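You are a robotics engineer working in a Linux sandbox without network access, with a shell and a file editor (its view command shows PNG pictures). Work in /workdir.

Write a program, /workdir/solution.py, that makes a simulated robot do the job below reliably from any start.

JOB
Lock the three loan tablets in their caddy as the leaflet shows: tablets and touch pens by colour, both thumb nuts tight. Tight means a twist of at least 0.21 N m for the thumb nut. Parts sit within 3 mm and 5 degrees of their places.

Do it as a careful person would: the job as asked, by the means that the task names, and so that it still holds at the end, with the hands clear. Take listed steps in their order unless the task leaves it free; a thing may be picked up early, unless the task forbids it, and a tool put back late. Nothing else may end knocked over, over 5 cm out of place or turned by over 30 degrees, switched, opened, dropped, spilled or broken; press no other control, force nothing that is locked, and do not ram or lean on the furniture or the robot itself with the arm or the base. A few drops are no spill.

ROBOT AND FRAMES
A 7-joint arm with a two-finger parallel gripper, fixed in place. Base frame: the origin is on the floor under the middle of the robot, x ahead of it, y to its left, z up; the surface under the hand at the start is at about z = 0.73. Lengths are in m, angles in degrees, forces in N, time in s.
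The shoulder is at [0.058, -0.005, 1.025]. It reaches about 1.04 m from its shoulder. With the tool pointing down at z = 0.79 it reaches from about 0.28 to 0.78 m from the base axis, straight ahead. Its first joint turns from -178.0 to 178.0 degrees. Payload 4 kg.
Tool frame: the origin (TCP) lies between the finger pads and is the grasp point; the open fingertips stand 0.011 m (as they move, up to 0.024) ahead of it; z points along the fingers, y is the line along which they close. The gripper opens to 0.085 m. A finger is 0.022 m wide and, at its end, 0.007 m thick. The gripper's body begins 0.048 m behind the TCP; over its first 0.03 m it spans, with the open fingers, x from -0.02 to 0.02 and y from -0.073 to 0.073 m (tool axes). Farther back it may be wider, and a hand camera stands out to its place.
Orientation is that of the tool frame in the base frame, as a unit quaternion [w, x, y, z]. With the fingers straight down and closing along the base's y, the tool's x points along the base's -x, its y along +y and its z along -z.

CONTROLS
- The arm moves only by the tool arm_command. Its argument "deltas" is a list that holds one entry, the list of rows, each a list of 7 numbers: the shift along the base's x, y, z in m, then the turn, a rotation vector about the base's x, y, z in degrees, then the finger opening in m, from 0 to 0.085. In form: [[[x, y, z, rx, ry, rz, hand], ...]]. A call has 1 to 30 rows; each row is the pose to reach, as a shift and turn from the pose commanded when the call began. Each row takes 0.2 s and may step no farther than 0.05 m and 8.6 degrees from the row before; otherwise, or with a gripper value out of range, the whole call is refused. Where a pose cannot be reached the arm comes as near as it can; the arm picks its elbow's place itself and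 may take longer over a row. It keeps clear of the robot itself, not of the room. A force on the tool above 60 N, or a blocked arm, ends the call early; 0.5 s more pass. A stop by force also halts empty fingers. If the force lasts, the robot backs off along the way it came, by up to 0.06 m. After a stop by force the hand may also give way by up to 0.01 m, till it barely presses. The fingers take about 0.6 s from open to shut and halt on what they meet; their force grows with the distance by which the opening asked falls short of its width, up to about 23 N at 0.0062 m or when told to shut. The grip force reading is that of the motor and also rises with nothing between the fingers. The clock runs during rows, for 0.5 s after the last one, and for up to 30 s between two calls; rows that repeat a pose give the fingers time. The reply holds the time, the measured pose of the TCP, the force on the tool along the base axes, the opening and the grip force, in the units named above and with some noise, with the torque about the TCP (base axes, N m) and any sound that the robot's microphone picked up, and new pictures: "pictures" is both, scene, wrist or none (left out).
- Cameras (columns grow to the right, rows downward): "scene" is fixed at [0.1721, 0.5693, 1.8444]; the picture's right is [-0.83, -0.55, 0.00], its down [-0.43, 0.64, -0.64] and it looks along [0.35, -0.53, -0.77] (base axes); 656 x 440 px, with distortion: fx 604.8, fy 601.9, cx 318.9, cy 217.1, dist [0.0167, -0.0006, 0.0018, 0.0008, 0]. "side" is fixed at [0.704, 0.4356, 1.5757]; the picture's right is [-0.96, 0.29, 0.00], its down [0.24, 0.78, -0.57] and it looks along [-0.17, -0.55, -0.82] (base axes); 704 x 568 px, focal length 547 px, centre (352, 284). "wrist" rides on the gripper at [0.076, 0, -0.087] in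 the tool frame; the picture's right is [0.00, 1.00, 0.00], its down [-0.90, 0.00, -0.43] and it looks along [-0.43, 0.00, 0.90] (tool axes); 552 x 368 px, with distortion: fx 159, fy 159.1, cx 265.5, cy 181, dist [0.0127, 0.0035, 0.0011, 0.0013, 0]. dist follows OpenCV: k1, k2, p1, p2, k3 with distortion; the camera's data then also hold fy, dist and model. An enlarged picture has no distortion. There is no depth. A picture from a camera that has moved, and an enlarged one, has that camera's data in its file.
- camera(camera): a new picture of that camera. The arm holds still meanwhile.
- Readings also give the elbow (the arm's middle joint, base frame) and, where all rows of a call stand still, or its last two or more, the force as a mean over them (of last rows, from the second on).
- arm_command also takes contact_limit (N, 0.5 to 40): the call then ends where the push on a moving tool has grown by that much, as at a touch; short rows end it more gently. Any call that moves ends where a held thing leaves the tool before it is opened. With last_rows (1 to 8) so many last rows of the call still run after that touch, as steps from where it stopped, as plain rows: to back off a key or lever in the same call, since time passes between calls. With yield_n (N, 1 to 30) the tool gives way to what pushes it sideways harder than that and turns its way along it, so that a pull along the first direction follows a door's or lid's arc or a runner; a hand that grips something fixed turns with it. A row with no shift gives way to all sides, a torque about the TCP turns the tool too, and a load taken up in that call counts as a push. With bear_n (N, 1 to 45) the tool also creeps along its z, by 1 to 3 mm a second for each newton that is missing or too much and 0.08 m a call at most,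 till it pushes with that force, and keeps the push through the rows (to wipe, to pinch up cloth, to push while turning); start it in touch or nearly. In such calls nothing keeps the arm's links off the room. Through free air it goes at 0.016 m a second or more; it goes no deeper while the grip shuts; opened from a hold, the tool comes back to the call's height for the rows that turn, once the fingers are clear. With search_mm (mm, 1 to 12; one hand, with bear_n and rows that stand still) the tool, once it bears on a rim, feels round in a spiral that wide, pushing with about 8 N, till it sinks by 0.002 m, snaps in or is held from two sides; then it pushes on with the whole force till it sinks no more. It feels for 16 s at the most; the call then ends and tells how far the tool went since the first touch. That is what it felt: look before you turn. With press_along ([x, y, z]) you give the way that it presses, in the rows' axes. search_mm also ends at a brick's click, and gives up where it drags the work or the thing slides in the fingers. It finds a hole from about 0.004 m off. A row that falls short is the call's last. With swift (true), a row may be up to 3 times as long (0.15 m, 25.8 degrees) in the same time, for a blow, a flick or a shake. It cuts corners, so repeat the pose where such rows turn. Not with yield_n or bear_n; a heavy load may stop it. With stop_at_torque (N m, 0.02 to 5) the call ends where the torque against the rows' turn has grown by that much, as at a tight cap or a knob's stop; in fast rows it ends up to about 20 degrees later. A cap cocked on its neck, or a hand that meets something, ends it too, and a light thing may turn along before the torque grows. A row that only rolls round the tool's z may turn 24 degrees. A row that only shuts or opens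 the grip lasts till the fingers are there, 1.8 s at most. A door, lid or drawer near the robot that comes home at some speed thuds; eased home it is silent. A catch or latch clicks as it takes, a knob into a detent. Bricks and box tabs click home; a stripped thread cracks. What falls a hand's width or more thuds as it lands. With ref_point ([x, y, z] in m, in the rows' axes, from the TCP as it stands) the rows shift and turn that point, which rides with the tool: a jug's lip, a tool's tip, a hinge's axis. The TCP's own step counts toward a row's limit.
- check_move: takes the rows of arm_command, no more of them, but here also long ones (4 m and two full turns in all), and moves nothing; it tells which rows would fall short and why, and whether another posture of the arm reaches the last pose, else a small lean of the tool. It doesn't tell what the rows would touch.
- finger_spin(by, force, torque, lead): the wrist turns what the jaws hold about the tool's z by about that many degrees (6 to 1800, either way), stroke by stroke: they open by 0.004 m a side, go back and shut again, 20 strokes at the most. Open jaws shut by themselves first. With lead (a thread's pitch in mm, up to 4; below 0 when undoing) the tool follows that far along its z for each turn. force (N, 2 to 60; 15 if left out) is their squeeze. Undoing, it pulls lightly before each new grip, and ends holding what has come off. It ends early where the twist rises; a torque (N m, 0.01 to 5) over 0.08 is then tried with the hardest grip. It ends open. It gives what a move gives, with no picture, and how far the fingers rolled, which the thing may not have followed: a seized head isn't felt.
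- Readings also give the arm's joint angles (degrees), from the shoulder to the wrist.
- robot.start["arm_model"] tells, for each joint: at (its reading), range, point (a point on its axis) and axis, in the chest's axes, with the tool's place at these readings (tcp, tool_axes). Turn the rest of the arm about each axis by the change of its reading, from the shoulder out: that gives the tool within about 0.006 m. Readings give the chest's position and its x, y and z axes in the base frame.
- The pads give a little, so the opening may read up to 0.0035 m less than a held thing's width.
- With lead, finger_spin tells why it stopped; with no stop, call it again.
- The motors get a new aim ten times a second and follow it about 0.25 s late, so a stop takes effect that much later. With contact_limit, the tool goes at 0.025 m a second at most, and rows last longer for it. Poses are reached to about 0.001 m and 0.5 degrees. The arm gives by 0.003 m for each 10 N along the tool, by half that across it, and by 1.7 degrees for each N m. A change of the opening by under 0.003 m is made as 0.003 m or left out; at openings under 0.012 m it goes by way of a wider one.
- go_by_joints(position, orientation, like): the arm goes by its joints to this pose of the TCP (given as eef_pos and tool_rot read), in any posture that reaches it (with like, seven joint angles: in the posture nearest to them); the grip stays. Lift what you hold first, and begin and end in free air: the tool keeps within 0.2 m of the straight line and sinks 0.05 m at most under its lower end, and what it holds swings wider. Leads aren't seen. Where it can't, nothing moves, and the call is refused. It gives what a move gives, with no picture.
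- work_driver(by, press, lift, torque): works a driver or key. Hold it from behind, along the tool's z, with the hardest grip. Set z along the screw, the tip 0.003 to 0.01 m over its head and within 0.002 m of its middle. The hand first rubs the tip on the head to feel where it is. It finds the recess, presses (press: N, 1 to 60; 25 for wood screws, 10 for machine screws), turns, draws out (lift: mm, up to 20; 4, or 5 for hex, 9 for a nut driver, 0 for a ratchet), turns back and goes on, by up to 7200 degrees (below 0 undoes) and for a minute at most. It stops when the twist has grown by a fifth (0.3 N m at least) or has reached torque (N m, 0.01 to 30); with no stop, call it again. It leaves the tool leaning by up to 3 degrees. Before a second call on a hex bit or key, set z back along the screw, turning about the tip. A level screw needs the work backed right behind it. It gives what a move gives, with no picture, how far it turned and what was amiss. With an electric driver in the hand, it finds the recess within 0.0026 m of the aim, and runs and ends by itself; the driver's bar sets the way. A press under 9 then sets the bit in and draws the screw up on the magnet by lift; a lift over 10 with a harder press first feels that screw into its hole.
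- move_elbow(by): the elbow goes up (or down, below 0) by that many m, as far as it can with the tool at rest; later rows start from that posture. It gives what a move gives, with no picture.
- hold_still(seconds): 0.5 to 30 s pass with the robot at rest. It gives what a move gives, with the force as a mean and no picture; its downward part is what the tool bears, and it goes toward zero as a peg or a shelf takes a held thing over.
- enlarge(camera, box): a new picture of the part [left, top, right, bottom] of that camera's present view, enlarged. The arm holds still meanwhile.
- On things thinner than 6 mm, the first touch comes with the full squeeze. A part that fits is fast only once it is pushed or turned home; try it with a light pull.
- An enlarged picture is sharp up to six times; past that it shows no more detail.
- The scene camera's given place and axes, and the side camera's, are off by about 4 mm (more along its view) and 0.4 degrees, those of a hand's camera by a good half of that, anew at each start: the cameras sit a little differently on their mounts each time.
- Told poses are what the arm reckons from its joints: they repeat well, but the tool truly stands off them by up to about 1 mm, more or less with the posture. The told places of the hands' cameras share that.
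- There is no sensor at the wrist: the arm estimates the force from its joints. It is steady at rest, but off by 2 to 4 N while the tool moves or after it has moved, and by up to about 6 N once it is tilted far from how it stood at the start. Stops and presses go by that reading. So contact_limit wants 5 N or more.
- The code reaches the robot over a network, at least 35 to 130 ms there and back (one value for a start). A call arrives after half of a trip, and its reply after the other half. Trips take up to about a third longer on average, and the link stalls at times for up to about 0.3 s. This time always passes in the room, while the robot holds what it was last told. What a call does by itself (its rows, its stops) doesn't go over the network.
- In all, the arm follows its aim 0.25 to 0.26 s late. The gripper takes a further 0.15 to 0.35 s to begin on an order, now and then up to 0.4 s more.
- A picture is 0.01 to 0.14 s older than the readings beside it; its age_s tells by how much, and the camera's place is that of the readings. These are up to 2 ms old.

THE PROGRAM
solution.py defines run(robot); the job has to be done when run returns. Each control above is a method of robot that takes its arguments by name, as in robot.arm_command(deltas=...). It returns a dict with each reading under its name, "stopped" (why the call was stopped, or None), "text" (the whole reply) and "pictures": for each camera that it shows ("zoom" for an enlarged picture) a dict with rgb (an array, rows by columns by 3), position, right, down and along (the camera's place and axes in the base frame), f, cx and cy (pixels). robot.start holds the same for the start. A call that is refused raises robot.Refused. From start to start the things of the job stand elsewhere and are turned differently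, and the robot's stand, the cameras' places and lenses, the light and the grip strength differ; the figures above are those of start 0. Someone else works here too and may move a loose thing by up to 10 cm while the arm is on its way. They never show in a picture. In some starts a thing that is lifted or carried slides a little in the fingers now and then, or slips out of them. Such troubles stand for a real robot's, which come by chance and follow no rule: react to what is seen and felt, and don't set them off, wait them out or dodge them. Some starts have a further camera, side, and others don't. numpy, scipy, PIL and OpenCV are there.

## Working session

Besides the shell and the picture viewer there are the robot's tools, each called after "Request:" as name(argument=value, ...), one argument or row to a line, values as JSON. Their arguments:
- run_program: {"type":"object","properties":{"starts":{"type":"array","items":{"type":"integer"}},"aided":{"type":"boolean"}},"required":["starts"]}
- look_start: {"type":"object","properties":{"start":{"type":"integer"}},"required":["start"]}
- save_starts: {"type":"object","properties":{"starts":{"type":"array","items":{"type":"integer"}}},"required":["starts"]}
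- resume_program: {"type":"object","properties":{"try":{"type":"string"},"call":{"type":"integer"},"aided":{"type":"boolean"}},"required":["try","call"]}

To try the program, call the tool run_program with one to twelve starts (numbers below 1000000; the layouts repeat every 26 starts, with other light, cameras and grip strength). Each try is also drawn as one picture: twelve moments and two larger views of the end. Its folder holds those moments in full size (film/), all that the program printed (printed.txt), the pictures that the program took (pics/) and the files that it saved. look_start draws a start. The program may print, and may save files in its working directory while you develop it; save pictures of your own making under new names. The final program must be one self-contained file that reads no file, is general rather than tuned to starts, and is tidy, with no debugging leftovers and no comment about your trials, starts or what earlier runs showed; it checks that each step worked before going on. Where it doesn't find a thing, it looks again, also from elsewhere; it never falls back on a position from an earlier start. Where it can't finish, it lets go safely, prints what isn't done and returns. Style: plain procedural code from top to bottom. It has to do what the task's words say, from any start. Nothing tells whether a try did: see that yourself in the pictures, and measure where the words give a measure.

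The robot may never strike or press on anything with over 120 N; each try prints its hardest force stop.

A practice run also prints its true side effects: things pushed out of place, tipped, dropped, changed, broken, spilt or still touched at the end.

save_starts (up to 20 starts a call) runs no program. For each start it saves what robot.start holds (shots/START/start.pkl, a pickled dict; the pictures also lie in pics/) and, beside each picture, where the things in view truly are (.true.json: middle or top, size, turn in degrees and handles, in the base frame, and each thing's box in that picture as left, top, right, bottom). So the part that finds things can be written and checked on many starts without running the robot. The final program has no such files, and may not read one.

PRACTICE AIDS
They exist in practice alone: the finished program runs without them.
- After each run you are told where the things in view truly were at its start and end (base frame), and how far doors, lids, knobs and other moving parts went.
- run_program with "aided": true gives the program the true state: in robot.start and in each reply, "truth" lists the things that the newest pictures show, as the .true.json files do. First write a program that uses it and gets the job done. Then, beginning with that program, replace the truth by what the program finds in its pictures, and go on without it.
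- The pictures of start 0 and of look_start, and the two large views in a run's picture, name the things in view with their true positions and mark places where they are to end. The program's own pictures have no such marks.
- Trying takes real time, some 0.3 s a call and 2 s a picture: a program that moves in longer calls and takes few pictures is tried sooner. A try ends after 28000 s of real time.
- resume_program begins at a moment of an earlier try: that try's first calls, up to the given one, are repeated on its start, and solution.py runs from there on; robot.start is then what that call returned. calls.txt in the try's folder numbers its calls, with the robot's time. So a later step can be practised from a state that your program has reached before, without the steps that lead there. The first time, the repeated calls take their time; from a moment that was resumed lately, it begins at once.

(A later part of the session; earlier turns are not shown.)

```bash
cd /workdir; cat src/g_steps.py src/h_run.py; cat dev.py; cat sub.py lg.sh build.sh
```

```text
# ---------------------------------------------------------------------------------- choosing a grip

def grip_poses(kind, tilt, depth, offset, lean):
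    """The tool in a part's frame as it takes the part, and once the part has lined up with the pads."""
    sine = np.sin(np.radians(tilt))
    anchor = -0.012 * sine          # the point of the fingertip's edge that is over the offset
    height = kind.size[2] - depth + PAD * abs(sine) + anchor * sine + kind.opening / 2 * abs(np.sin(np.radians(lean)))
    return [pose(offset, 0, height) @ tool_down(0, tilt, roll) @ pose(-anchor, 0, -FINGERTIP) for roll in (lean, 0)]


def ease(kind, frame, hold, rise, solids):
    """Rates a grip on a part that is to rise straight up from a pose.

    The rating is the room round the gripper in mm, up to 4, less a little for an awkward arm."""
    low, high = frame @ hold, raised(frame @ hold, rise)
    joints = posture(low)
    if joints is None or posture(high) is None:
        return -np.inf
    top = lifted(high, body(kind, hold))
    lean = norm(turn_between(high, top))
    if posture(top) is None:
        return -np.inf
    tools = [low] + [blend(high, top, share) for share in (0.15, 0.3, 0.5) if lean > 1]
    room_left = clearance(np.vstack([apply(tool, gripper_points(kind.opening)) for tool in tools]), solids)
    return 1000 * min(room_left, 0.004) - (joints[6] / 170) ** 2 - max(0, 20 - joints[5]) / 50 - lean / 30


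def near(solids, frame):
    return [solid for solid in solids if clearance(raised(frame, 0.05)[None, :3, 3], [solid]) < 0.22]


def ease_in_caddy(part, turn, hold, solids):
    sweep = (0, -30, -60) if part.kind is NUT else (0,)
    return min(ease(part.kind, world.base @ part.seat @ pose(yaw=turn + more), hold, part.kind.entry + 0.012, solids) for more in sweep)


def choose_grip(part):
    """The grip that has most room both where the part stands and in the caddy."""
    kind = part.kind
    at_start, at_seat = (near(surroundings(part), frame) for frame in (part.pose, world.base @ part.seat))

    def cost(choice):
        tilt, depth, offset, lean = choice
        return 0.015 * abs(tilt) + 3 * (1 - depth / kind.depths[0]) ** 2 + 60 * (kind.depths[0] - depth) + 35 * abs(offset) + 0.05 * abs(lean)

    best = Record(rating=-np.inf, ease=-np.inf)
    for choice in sorted(product((0, 8, -8, 16, -16, 24, 32, 40), kind.depths, kind.offsets, kind.leans), key=cost):
        if best.rating > 4 - cost(choice):
            break
        taking, hold = grip_poses(kind, *choice)
        starts = {turn: ease(kind, part.pose @ pose(yaw=turn), taking, DRAW_OUT, at_start) for turn in kind.turns}
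        if max(starts.values()) - cost(choice) <= best.rating:
            continue
        seats = {turn: ease_in_caddy(part, turn, hold, at_seat) for turn in kind.turns}
        if kind is TABLET:
            start = seat = max(kind.turns, key=lambda turn: min(starts[turn], seats[turn]))
        else:
            start, seat = max(starts, key=starts.get), max(seats, key=seats.get)
        least = min(starts[start], seats[seat])
        if least - cost(choice) > best.rating:
            best = Record(rating=least - cost(choice), ease=least, choice=choice, start=start, seat=seat, taking=taking, hold=hold)
    if best.ease < 0.1:
        raise Setback("there is no room or reach to grip it")
    return best


# ------------------------------------------------------------------------------ taking and fitting

def holding(kind):
    return abs(world.gap - kind.size[1]) < 0.003


def take(part, grip):
    """Grips a part after a last look between the fingers, and lifts it clear."""
    kind = part.kind
    rise = grip.choice[1] + 0.014
    world.opening = kind.opening
    travel(raised(part.pose @ pose(yaw=grip.start) @ grip.taking, rise))
    found = look_for(part, part.pose)
    if found is None:
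        raise Setback("it is no longer where it was")
    part.pose = found
    frame = part.pose @ pose(yaw=grip.start)
    move(raised(frame @ grip.taking, rise - 0.008), 0.005)
    move(frame @ grip.taking, 0.004, contact_limit=8)
    missed = (inv(frame) @ world.tool - grip.taking)[:3, 3]
    set_fingers(0.0)
    if world.gap < kind.size[1] - 0.003:
        raise Setback("the fingers shut on nothing")
    world.held, world.hold = part, shifted(grip.hold, missed * [1, 0, 1])
    move(raised(frame @ grip.taking, DRAW_OUT), 0.005)
    if not holding(kind):
        raise Setback("it does not lie flat between the fingers")
    move(lifted(world.aim, body()), 0.02)


def let_go():
    """Opens the fingers a little and draws them straight up."""
    kind, world.held = world.held.kind, None
    set_fingers(kind.opening)
    move(raised(world.aim, kind.depths[0] + 0.01), 0.01)
    move(lifted(world.aim, body()))


def lower(target, step):
    """Lowers the tool until it meets something; how far above the target it then is."""
    glide(arc(world.aim, target), step, contact_limit=8)
    return world.tool[2, 3] - target[2, 3]


def carry_to(frame):
    """The pose of the tool that puts the held part into a pose."""
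    return frame @ world.hold


def wiggle_down(start, depth, across, along=0.0):
    """Lowers the held part from a pose by some depth, wiggling it so that it finds its opening."""
    phases = np.arange(1, 31) * np.pi / 3
    swell = np.minimum(1, np.minimum(phases, phases[-1] - phases) / np.pi)
    return send([raised(carry_to(start @ pose(size * along * np.cos(phase), size * across * np.sin(phase))), -depth * phase / phases[-1])
                 for phase, size in zip(phases, swell)], contact_limit=12)


def slot_in(kind, seat):
    """Puts one corner of the held plate into its slot, draws it against the slot's end and lowers the rest.

    Tells how far above its seat the plate stopped."""
    half, slope = kind.size[0] / 2, np.degrees(0.0056 / kind.size[0])

    def cornered(depth, shift, share=1.0):
        return seat @ pose(shift - half, 0, SLOT_DEPTH - depth, pitch=-share * slope) @ pose(half)

    stations = [cornered(0.0035, 0.002), cornered(0.0035, -0.0015), cornered(0.011, -0.0015), cornered(0.013, 0, 0)]
    rows = [carry_to(blend(start, end, share)) for start, end in zip(stations, stations[1:]) for share in np.linspace(0, 1, 8)[1:]]
    move(carry_to(cornered(-0.013, 0.002)), 0.004)
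    if lower(carry_to(cornered(-0.002, 0.002)), 0.002) < 0.002:
        if not wiggle_down(cornered(-0.002, 0.002), 0.0055, 0.002) and not send(rows, contact_limit=12):
            lower(carry_to(seat), 0.002)
    return world.tool[2, 3] - carry_to(seat)[2, 3]


def square_up(part, grip, seat):
    """Stands the held plate on the caddy beside its slot and grips it anew."""
    stand = raised(shifted(seat, world.base[:3, 1] * (0.009 if part.seat[1, 3] <= 0 else -0.009)), SLOT_DEPTH)
    move(carry_to(raised(seat, SLOT_DEPTH + 0.018)), 0.004)
    move(carry_to(raised(stand, 0.018)), 0.004)
    lower(carry_to(stand), 0.002)
    set_fingers(part.kind.opening)
    move(stand @ grip.hold, 0.003)
    found = look_for(part, stand)
    set_fingers(0.0)
    if not holding(part.kind):
        raise Setback("it was lost")
    if found is not None:
        world.hold = shifted(grip.hold, (inv(found) @ world.tool - grip.hold)[:3, 3] * [1, 0, 1])
    move(raised(world.aim, 0.013), 0.004)


def insert_plate(part, grip):
    for _ in range(4):
        seat = world.base @ part.seat @ pose(yaw=grip.seat)
        left = slot_in(part.kind, seat)
        if left < 0.015:
            set_fingers(part.kind.opening)
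            found = look_for(part, seat)
            if found is not None and abs((inv(seat) @ found)[0, 3]) < 0.002:
                return
            set_fingers(0.0)
        square_up(part, grip, seat)
        check_base()
    raise Setback("it does not go into its slot")


def insert_peg(part, grip):
    """Lowers a pen into its hole or a part over its post, trying along the pads where it lands on the rim."""
    kind = part.kind
    seat = world.base @ part.seat @ pose(yaw=grip.seat)
    bottom = 0.007 if kind is NUT else 0
    for shift in (0, 0.002, -0.002, 0.004, -0.004, 0.006, -0.006):
        place = seat @ pose(shift)
        move(carry_to(raised(place, kind.entry + 0.012)), 0.004)
        if lower(carry_to(raised(place, kind.entry + 0.002)), 0.002) < 0.002:
            depth = min(0.006, kind.entry + 0.002 - bottom)
            if not wiggle_down(raised(place, kind.entry + 0.002), depth, 0.0015, 0.0015):
                lower(carry_to(raised(place, bottom)), 0.003)
        if world.tool[2, 3] - carry_to(seat)[2, 3] < max(kind.entry - 0.005, bottom + 0.0015):
            return
        move(raised(world.aim, 0.01), 0.004)
    raise Setback("it does not go in")


def check_base():
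    if not track_base(0.0015):
        raise Setback("the base is no longer where it was")


def insert(part, grip):
    """Brings the held part over its place and lowers it in."""
    travel(carry_to(raised(world.base @ part.seat @ pose(yaw=grip.seat), part.kind.entry + 0.018)))
    check_base()
    (insert_plate if part.kind in (DIVIDER, TABLET) else insert_peg)(part, grip)


def twist(axis):
    """The mean twist that the tool feels about an upright axis."""
    reply = note(world.robot.hold_still(seconds=0.6))
    return reply["ft_torque"][2] + np.cross(world.tool[:3, 3] - axis, reply["ft_force"])[2]


def screw_down(part, grip):
    """Turns the held nut down its post stroke by stroke, until it is tight."""
    solids = near(surroundings(part), world.base @ part.seat)
    angles = [grip.seat]
    for way in (-5, 5):
        angle = grip.seat + way
        while abs(angle - grip.seat) <= 80 and ease(NUT, world.base @ part.seat @ pose(yaw=angle), world.hold, 0.007, solids) > 1:
            angles.append(angle)
            angle += way
    axis = world.aim @ inv(world.hold) @ pose(yaw=-grip.seat)
    axis = pose(*axis[:2, 3], (world.base @ part.seat)[2, 3], heading(axis))
    turned, angle = 0, grip.seat

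    def turn(end, descent, step=0.03):
        start = angle
        heights = [max(0, 0.007 - PITCH * count / 360) for count in (turned, turned + descent)]
        return glide(lambda share: axis @ pose(z=np.interp(share, (0, 1), heights), yaw=start + share * (end - start)) @ world.hold, step)

    while turned < 2700:
        turn(min(angles), angle - min(angles))
        turned, angle = turned + angle - min(angles), min(angles)
        pressed = twist(axis[:3, 3])
        gap = world.gap
        set_fingers(NUT.opening)
        print("   stroke", turned, round(pressed, 3), round(twist(axis[:3, 3]), 3), gap)
        turn(max(angles), 0)
        angle = max(angles)
        set_fingers(0.0)


def install(part):
    locate(part)
    grip = choose_grip(part)
    take(part, grip)
    insert(part, grip)
    if part.kind is NUT:
        screw_down(part, grip)
    let_go()
    part.seated = True
    found = inspect(part, world.base @ part.seat)
    track_base()
    if found is None or norm((inv(world.base @ part.seat) @ found)[:2, 3]) > 0.003:
        raise Setback("it does not sit in its place")


# ------------------------------------------------------------------------------------------ the job

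def parts_of(kind):
    return [part for part in world.parts if part.kind is kind]


def list_parts():
    """The parts in the leaflet's order, each with its seat in the caddy's frame."""
    bar_height = POST_SHOULDER + SLEEVE.size[2]
    seats = [(DIVIDER, None, pose(0, row, -SLOT_DEPTH)) for row in DIVIDER_ROWS]
    seats += [(TABLET, colour, pose(0, row, -SLOT_DEPTH)) for colour, row in COLOUR_ROWS.items()]
    seats += [(PEN, colour, pose(PEN_HOLES, row, -SLOT_DEPTH)) for colour, row in COLOUR_ROWS.items()]
    seats += [(SLEEVE, None, pose(0, row, POST_SHOULDER)) for row in POST_ROWS]
    seats += [(BAR, None, pose(z=bar_height, yaw=90))]
    seats += [(NUT, None, pose(0, row, bar_height + BAR.size[2])) for row in POST_ROWS]
    return [Record(kind=kind, colour=colour, seat=seat, pose=None, seated=False) for kind, colour, seat in seats]


def begin(robot):
    picture = robot.camera(camera="wrist")["pictures"]["wrist"]
    note(robot.start)
    world.robot, world.aim, world.opening = robot, world.tool, WIDE
    world.camera_bias = (told_camera(picture) @ inv(CAMERA_MOUNT) - world.tool)[:3, 3]
    world.lens, world.picture_size = lens_of(picture), np.shape(picture["rgb"])[1::-1]
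    world.eye, world.table, world.views = CAMERA_MOUNT, TABLE, []
    world.rack = world.base = world.held = world.hold = None
    world.parts = list_parts()


def run(robot):
    begin(robot)
    try:
        straighten_arm()
        find_base()
        calibrate()
        find_rack()
        for part in world.parts[:10]:
            install(part)
        for part in world.parts[10:]:
            locate(part)
        for part in world.parts[10:]:
            install(part)
    except Setback as setback:
        print("Not done:", setback)


# ---- development logging (not part of the final program)
import pickle, time, traceback
np.set_printoptions(precision=1, suppress=True, linewidth=200)
LOG = []
TRACK = 1
OUT = open('dev.txt', 'w')
def say(*a):
    OUT.write('%6.1f ' % getattr(world, 'clock', 0) + ' '.join(str(x) for x in a) + '\n'); OUT.flush()
def dif(a, b):
    d = inv(b) @ a; return np.r_[d[:3, 3] * 1000, np.degrees(np.arctan2(d[1, 0], d[0, 0]))]
NAMES = {'divider': 'divider', 'tablet': 'loan tablet', 'touch pen': 'touch pen', 'sleeve': 'spacer sleeve', 'lock bar': 'lock bar', 'thumb nut': 'thumb nut'}
def true_off(kind, frame):
    c = apply(frame, (0, 0, kind.size[2] / 2))
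    ts = [t for t in world.truth or [] if t['name'] == NAMES[kind.name]]
    world.off = np.zeros(4)
    if not ts: return ''
    t = min(ts, key=lambda t: norm(t['centre'] - c))
    world.off = np.r_[(t['centre'] - c) @ frame[:3, :3] * 1000, t['tilt'] - np.degrees(np.arccos(min(1, frame[2, 2])))]
    return 'TRUE %s tilt %s' % ((t['centre'] - c) @ frame[:3, :3] * 1000, t['tilt'])
class Spy:
    def __init__(self, robot): self.robot, self.start, self.Refused, self.n = robot, robot.start, robot.Refused, 0
    def __getattr__(self, name):
        def call(**kw):
            r = getattr(self.robot, name)(**kw); self.n += 1
            if 'clock' in r: world.clock = r['clock']; world.reply = r
            if r.get('truth') and name in ('enlarge', 'camera'): world.truth = r['truth']
            if TRACK and getattr(world, 'held', None) is not None and name == 'arm_command':
                c = r
                world.truth = c['truth']; note(r)
                text = true_off(world.held.kind, world.tool @ inv(world.hold)); now = world.off
                if TRACK > 1 or norm(now - getattr(world, 'was', 0 * now)) > 1.9:
                    say('      SLID #%d' % self.n, world.held.kind.name, [f.name for f in traceback.extract_stack() if f.name not in ('outer', 'call', 'send', 'glide')][-3:], 'z %.0f' % (1000 * world.tool[2, 3]), text, r['ft_force'], r['finger_gap'])
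                    world.was = now
            if getattr(world, 'held', None) is None: world.was = np.zeros(4)
            if name == 'enlarge': world.pic = r['pictures']['zoom']
            if r.get('stopped') or 'search_mm' in kw:
                say('   #%d' % self.n, name, [l for l in r['text'].split('\n') if not l.startswith(('clock', 'eef', 'tool_rot', 'ft_t', 'finger_', 'joint', 'elbow', 'chest', 'truth'))][:4])
            return r
        return call
def spy(name, after=None, before=None):
    inner = globals()[name]
    def outer(*a, **k):
        if before: before(*a, **k)
        t = time.process_time()
        r = inner(*a, **k)
        world.took = time.process_time() - t
        if after: after(r, *a, **k)
        return r
    globals()[name] = outer
def _view(v, box):
    v.n = len(LOG); v.rgb = world.pic['rgb']
    stack = [f.name for f in traceback.extract_stack() if f.name not in ('outer', '_view', 'take_view', 'base_view', 'run', '<genexpr>', '<module>')]
    LOG.append(dict(tag='/'.join(stack[-2:]), rgb=world.pic['rgb'], lens=v.lens, tool=v.tool, eye=world.eye.copy(), gap=world.gap, truth=world.truth, call=world.robot.n, fits=[],
                    base=None if world.base is None else world.base.copy(), rack=world.rack, table=world.table, hold=world.hold, held=None if world.held is None else [p is world.held for p in world.parts].index(True),
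                    parts=[(p.pose, p.seated) for p in world.parts]))
spy('enlarged_view', _view)
def _fit(r, view, outline, frame, spread, solids=(), reach=0):
    LOG[view.n]['fits'].append((r.share, outline.astype(np.float32), r.pose, None if r.edges is None else (r.edges.pixels.astype(np.float32), misfit(r.edges, r.pose).astype(np.float32))))
    LOG[view.n]['fits'] = sorted(LOG[view.n]['fits'], key=lambda f: -f[0])[:4]
spy('fit', _fit)
spy('fit_base', lambda r, view, base, *a: say('   v%d base' % view.n, dif(r.pose, base), '%.2f' % r.share) if len(a) == 1 else None)
def _part(r, view, kind, colour, frame, solids, *a):
    if solids: say('   v%d' % view.n, kind.name, dif(r.pose, frame), '%.2f' % r.share, true_off(kind, r.pose))
spy('fit_part', _part)
def _cal(r):
    e = inv(CAMERA_MOUNT) @ world.eye; f = norm(e[:3, 2])
    say('calibrated', e[:3, 3] * 1000, np.round(Rotation.from_matrix(e[:3, :3] / [1, 1, f]).as_rotvec(degrees=True), 2).tolist(), 'f %.2f%% table %.1f' % (100 * f - 100, 1000 * (world.table - TABLE)), 'cpu %.1f' % world.took)
spy('calibrate', _cal)
spy('find_base', lambda r: say('base', world.base[:3, 3] * 1000, round(heading(world.base), 1), 'cpu %.1f' % world.took))
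spy('find_rack', lambda r: say('rack', world.rack[:3, 3] * 1000, round(heading(world.rack), 1), 'cpu %.1f' % world.took))
spy('spot_rack', lambda r, view: say('   v%d spot rack' % view.n, r is not None))
spy('spot_base', lambda r, view: say('   v%d spot base %.2f' % (view.n, r.share)))
spy('spot_loose', lambda r, view, part: say('   v%d spot' % view.n, part.kind.name, [(round(float(f.share), 2), (f.pose[:2, 3] * 1000).astype(int).tolist()) for f in r[:4]]))
spy('choose_grip', lambda g, part: say('  grip', g.choice, g.start, g.seat, 'ease %.1f cpu %.1f' % (g.ease, world.took)))
spy('install', before=lambda part: say('INSTALL', part.kind.name, part.colour, part.seat[:2, 3] * 1000, 'call', world.robot.n))
spy('take', lambda r, part, grip: say('  taken gap', world.gap, 'hold', (world.hold - grip.hold)[:3, 3] * 1000, 'q', world.joints, 'call', world.robot.n))
spy('lower', lambda r, target, step: say('   lowered, left %.1f' % (1000 * r), (inv(target) @ world.tool)[:2, 3] * 1000, np.round(turn_between(target, world.tool), 2).tolist(), 'F', world.reply['ft_force'], 'call', world.robot.n))
def _base(r, *a):
    if world.held is not None: say('   held', true_off(world.held.kind, world.tool @ inv(world.hold)), 'q', world.joints)
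spy('track_base', _base)
spy('slot_in', lambda r, kind, seat: say('  slot_in left %.1f' % (1000 * r)))
spy('wiggle_down', lambda r, start, depth, *a: say('   wiggled, left %.1f' % (1000 * (world.tool[2, 3] - carry_to(start)[2, 3] + depth)), world.reply['ft_force'], np.round(turn_between(carry_to(start), world.tool), 2).tolist()))
spy('square_up', lambda r, part, grip, seat: say('  SQUARED', (world.hold - grip.hold)[:3, 3] * 1000, true_off(part.kind, world.tool @ inv(world.hold))))
_print = print
def print(*a): say('PRINT', *a); _print(*a)
_run = run
def run(robot):
    world.truth = robot.start.get('truth')
    try: _run(Spy(robot))
    except Exception: print(traceback.format_exc()[-900:])
    say('END'); pickle.dump(LOG, open('log.pkl', 'wb'))
import re
def sub(f,a,b):
    f=f if '/' in f or f.endswith('.py') else [g for g in __import__('glob').glob('/workdir/src/%s_*.py'%f)][0]
    s=open(f).read(); assert s.count(a)==1,(f,a,s.count(a)); open(f,'w').write(s.replace(a,b))
def func(f,name,new):
    """replaces a top-level function"""
    f=f if '/' in f or f.endswith('.py') else [g for g in __import__('glob').glob('/workdir/src/%s_*.py'%f)][0]
    s=open(f).read(); m=re.search(r'^def %s\(.*?(?=^(?:def |# ---|@|[A-Z_]+ = )|\Z)'%name,s,re.S|re.M); assert m,name
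    open(f,'w').write(s[:m.start()]+(new.strip('\n')+'\n\n\n' if new.strip() else '')+s[m.end():])
#!/bin/sh
# lg.sh RUN START [from-time] [to-time] [pattern to drop]
awk -v a=${3:-0} -v b=${4:-99999} '$1>=a && $1<=b' /workdir/runs/$(printf %03d $1)_start$2/dev.txt | sed -e 's/  */ /g' -e 's/\[ /[/g' -e 's/ \]/]/g' -e "s/the force on the tool changed by as much as was asked.*/FORCE/" | grep -v "${5:-XXXX}" | cut -c1-200
#!/bin/sh
# build.sh [extra files]: joins src/*.py (and dev files) into solution.py
cd /workdir && cat src/[a-z]_*.py "$@" > solution.py && python3 -m py_compile solution.py && wc -l solution.py
```

```bash
cd /workdir; cat lv.py; ls runs | tail -20
```

```text
"""lv.py RUN view[,view..] [cols] [height] [nofit]: shows logged views with their best fit"""
from off import *
def logged(d):
    if not d.startswith('runs'): d=glob.glob('runs/%03d_start%s'%(int(d.split(':')[0]),d.split(':')[1] if ':' in d else '*'))[0]
    return pickle.load(open(d+'/log.pkl','rb'))
def restore(l):
    reset(); world.eye,world.gap,world.base,world.rack,world.table,world.hold=[l[k] for k in ('eye','gap','base','rack','table','hold')]
    for p,(ps,st) in zip(world.parts,l['parts']): p.pose,p.seated=ps,st
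    world.held=None if l['held'] is None else world.parts[l['held']]
    return Record(light=cv2.GaussianBlur((l['rgb'].astype(np.float32)/255)**2.2,(0,0),.8),rgb=l['rgb'],lens=l['lens'],tool=l['tool'])
def show(l,n,fits=True):
    v=restore(l); im=cv2.resize(v.rgb[:,:,::-1],None,fx=2,fy=2,interpolation=cv2.INTER_CUBIC)
    if fits and l['fits']:
        s,o,f,e=l['fits'][0]; draw(v,o,f,col=(255,128,0),im=im)
        if e is not None:
            for q,m in zip(*e): cv2.circle(im,(int((2*q[0]+.5)*8),int((2*q[1]+.5)*8)),8,(0,255,0) if abs(m)<.0005 else (0,0,255),-1,cv2.LINE_AA,3)
    cv2.putText(im,'%s %s %s'%(n,l['tag'],'%.2f'%l['fits'][0][0] if l['fits'] else ''),(5,30),0,1,(0,255,255),2)
    return im
if __name__=='__main__':
    ims=[]
    for spec in sys.argv[1].split('+'):
        r,ns=spec.split('/'); L=logged(r)
        for n in ns.split(','):
            for k in (range(int(n.split('-')[0]),int(n.split('-')[1])+1) if '-' in n else [int(n)]): ims.append(show(L[k],k,len(sys.argv)<5))
    tile(ims,'pics/t.png',int(sys.argv[2]) if len(sys.argv)>2 else 3,int(sys.argv[3]) if len(sys.argv)>3 else 400)
016_start0
017_start0
018_start0
019_start1
019_start12
019_start18
019_start24
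019_start3
019_start7
020_start0
020_start3
021_start0
021_start3
022_start0
022_start3
023_start0
023_start5
024_start0
024_start3
024_start5
```

View /workdir/start0/pics/000_scene.png

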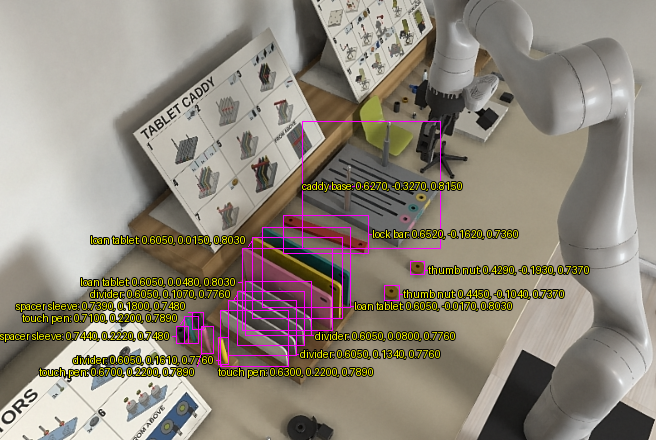

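```bash
cd /workdir; sh lg.sh 24 0 | tail -42; echo; sh lg.sh 24 3 | tail -22
```

```text
 387.2 wiggled, left 0.3 [-0.7, 0.0, -0.2] [0.0, -0.4, -0.22]
 391.9 SLID #161 divider ['insert', 'insert_plate', 'slot_in'] z 832 TRUE [-0.2 0.1 1.4] tilt 3 [-1.5, 0.7, -0.4] 0.004
 391.9 #161 arm_command ['ft_force: [-1.5, 0.7, -0.4]', "stopped in row 21: FORCE
 391.9 slot_in left 11.5
 393.4 SLID #162 divider ['insert', 'insert_plate', 'set_fingers'] z 833 TRUE [1. 0.3 -12.6] tilt 0 [-1.4, 1.0, 0.1] 0.012
 393.4 v37 divider [-1.2 -0.1 0. -0.] 0.00 TRUE [-1.9 0.3 -1.] tilt 0
 403.2 #167 arm_command ['ft_force: [-1.0, 2.4, 1.4]', "stopped in row 12: FORCE
 403.2 lowered, left 11.4 [0.5 -0.] [-0.23, -0.23, 0.01] F [-1.0, 2.4, 1.4] call 167
 404.8 SLID #168 divider ['insert_plate', 'square_up', 'set_fingers'] z 852 TRUE [1.4 -1.9 -12.3] tilt 3 [-0.8, 2.2, 0.3] 0.012
 407.2 SLID #169 divider ['insert_plate', 'square_up', 'move'] z 840 TRUE [2.4 -2. 0.8] tilt 3 [-1.4, 1.2, -0.8] 0.012
 407.2 v38 divider [1.6 -2.3 0. 1.7] 0.31 TRUE [0.4 0.5 0.] tilt 3
 408.9 SLID #171 divider ['insert_plate', 'square_up', 'set_fingers'] z 841 TRUE [2.3 -0.1 -0.5] tilt 0 [-1.7, 1.3, -0.6] 0.004
 411.1 SQUARED [0.1 0. 0.5] TRUE [2.6 0.7 -0.] tilt 0
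 411.1 v39 base [0. -0.1 0.8 -0.] 0.78
 411.1 held TRUE [2.6 0.7 -0.] tilt 0 q [-28.0, 57.2, 2.6, 49.3, -2.0, 73.8, 30.0]
 415.9 lowered, left 0.1 [0. 0.4] [0.34, -0.06, 0.03] F [-1.5, 1.2, -0.9] call 175
 422.6 wiggled, left -0.4 [-1.1, 0.8, -1.2] [-0.0, -0.29, 0.03]
 427.4 SLID #177 divider ['insert', 'insert_plate', 'slot_in'] z 830 TRUE [4.5 0.5 1.7] tilt 7 [-2.3, 1.1, 4.1] 0.004
 429.9 #178 arm_command ['ft_force: [-1.0, 0.8, 0.7]', "stopped in row 9: FORCE
 429.9 lowered, left 7.0 [0.2 -0.] [-0.23, -0.34, 0.03] F [-1.0, 0.8, 0.7] call 178
 429.9 slot_in left 7.0
 431.5 v40 divider [0. 0.1 0. 0.2] 0.00 TRUE [4.9 0.2 10.] tilt 8
 438.5 SLID #183 divider ['insert_plate', 'square_up', 'move'] z 859 TRUE [4.3 0.2 3.2] tilt 8 [-1.5, 3.2, -0.9] 0.004
 442.2 SLID #184 divider ['insert_plate', 'square_up', 'lower'] z 846 TRUE [4.8 0.7 2.3] tilt 6 [-0.9, 2.3, 1.5] 0.004
 442.2 #184 arm_command ['ft_force: [-0.9, 2.3, 1.5]', "stopped in row 16: FORCE
 442.2 lowered, left 4.9 [0.4 0.4] [-0.0, 0.34, 0.03] F [-0.9, 2.3, 1.5] call 184
 443.6 SLID #185 divider ['insert_plate', 'square_up', 'set_fingers'] z 846 TRUE [1.6 3.1 -5.9] tilt 3 [-1.5, 1.6, 0.0] 0.012
 445.2 SLID #186 divider ['insert_plate', 'square_up', 'move'] z 841 TRUE [2.6 2. -0.7] tilt 3 [-1.0, 1.8, -0.4] 0.012
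 445.2 v41 divider [0.1 0.2 0. 0.5] 0.58 TRUE [1.9 2.1 -1.] tilt 3
 446.9 SLID #188 divider ['insert_plate', 'square_up', 'set_fingers'] z 841 TRUE [2.5 -0. -0.9] tilt 0 [-0.9, 1.7, -0.3] 0.004
 449.1 SQUARED [-0.7 0. 0.5] TRUE [1.5 -0.2 -0.4] tilt 0
 449.1 v42 base [0.4 -0. 0.7 0.] 0.78
 449.1 held TRUE [1.5 -0.2 -0.4] tilt 0 q [-28.4, 56.9, 2.2, 49.9, -2.2, 73.3, 30.3]
 453.9 lowered, left 0.1 [0.3 -0.3] [0.0, -0.06, -0.09] F [-0.6, 1.7, -0.4] call 192
 460.5 wiggled, left -0.0 [-1.1, 1.7, -0.5] [0.0, -0.06, -0.09]
 465.3 SLID #194 divider ['insert', 'insert_plate', 'slot_in'] z 831 TRUE [3.8 0.5 1.4] tilt 6 [-3.6, 1.3, 4.9] 0.004
 467.7 SLID #195 divider ['insert_plate', 'slot_in', 'lower'] z 828 TRUE [4.5 0.6 2.6] tilt 8 [-3.7, 2.3, 12.1] 0.004
 467.7 lowered, left 7.3 [0.8 0.1] [-0.34, -0.34, 0.02] F [-3.7, 2.3, 12.1] call 195
 467.7 slot_in left 7.3
 469.9 v43 divider [0. 0. 0. 0.] 0.00 TRUE [5.6 0.3 10.] tilt 8
 475.1 PRINT Not done: the arm fell short of its pose
 475.1 END

 567.2 lowered, left 0.1 [-0.3 0.1] [-0.22, 0.07, -0.03] F [-0.3, 0.1, -1.9] call 231
 573.8 wiggled, left -0.5 [0.3, -0.3, -2.3] [-0.11, -0.05, -0.03]
 580.7 lowered, left 0.7 [-1.6 -0.3] [0.15, 0.38, -0.05] F [-4.9, 0.5, 0.5] call 234
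 580.7 slot_in left 0.7
 582.8 v53 tablet [0.1 1.1 0. -0.5] 0.73 TRUE [-0.5 0. -0.6] tilt 0
 589.6 v54 tablet [-0.3 -0.3 0. 0.1] 0.90 TRUE [0.8 -0.8 -0.6] tilt 0
 589.6 v55 base [0.7 0.1 0.1 -0.] 0.89
 589.6 INSTALL touch pen pink [-128. 40.] call 242
 597.8 v56 touch pen [0.2 -0.2 0. -0.] 1.00 TRUE [-1.1 0.3 -0.6] tilt 0
 597.8 grip (8, 0.01, 0, 0) 30 180 ease 3.7 cpu 1.7
 603.3 v57 touch pen [-0.7 -0.2 0. -0.] 1.00 TRUE [-0.5 0.5 -0.6] tilt 0
 615.8 taken gap 0.0087 hold [-0.6 0. 0.2] q [33.1, 49.6, -6.1, 32.8, 5.9, 81.0, -6.6] call 253
 624.6 SLID #255 touch pen ['insert', 'travel', 'move'] z 1046 TRUE [-1.4 0.3 -1.1] tilt 1 [-0.4, 0.8, -0.8] 0.0087
 628.0 v58 base [-0.1 -0.5 0.6 0.] 0.90
 628.0 held TRUE [-1.5 0.2 -0.3] tilt 1 q [-15.5, 51.4, -1.1, 53.8, 0.0, 66.8, 6.8]
 632.4 lowered, left 0.3 [-0.2 -0.1] [-0.14, -0.15, -0.02] F [-1.0, -0.8, 0.2] call 259
 639.0 wiggled, left -0.6 [-0.3, 0.1, -0.9] [0.34, 0.04, -0.1]
 641.8 lowered, left 0.1 [0.1 0.4] [0.34, 0.04, -0.1] F [1.2, 0.1, 0.1] call 261
 649.0 v59 touch pen [-1.4 1. 0. 0.] 0.42 TRUE [-0.4 -0.1 -0.6] tilt 4
 649.0 v60 base [0.1 0.1 0.1 0.] 0.87
 649.0 PRINT Not done: it does not sit in its place
 649.0 END
```

```bash
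cd /workdir; ls runs/024_start0; tail -8 runs/024_start0/calls.txt | cut -c1-400; cat runs/024_start0/printed.txt | tail -5
```

```text
calls.txt
dev.txt
film
film.png
log.pkl
pics
printed.txt
solution.py
192 453.9 s arm_command
193 460.5 s arm_command
194 465.3 s arm_command
195 467.7 s arm_command
196 469.9 s arm_command
197 469.9 s enlarge
198 471.5 s arm_command
199 475.1 s arm_command
Not done: the arm fell short of its pose
```

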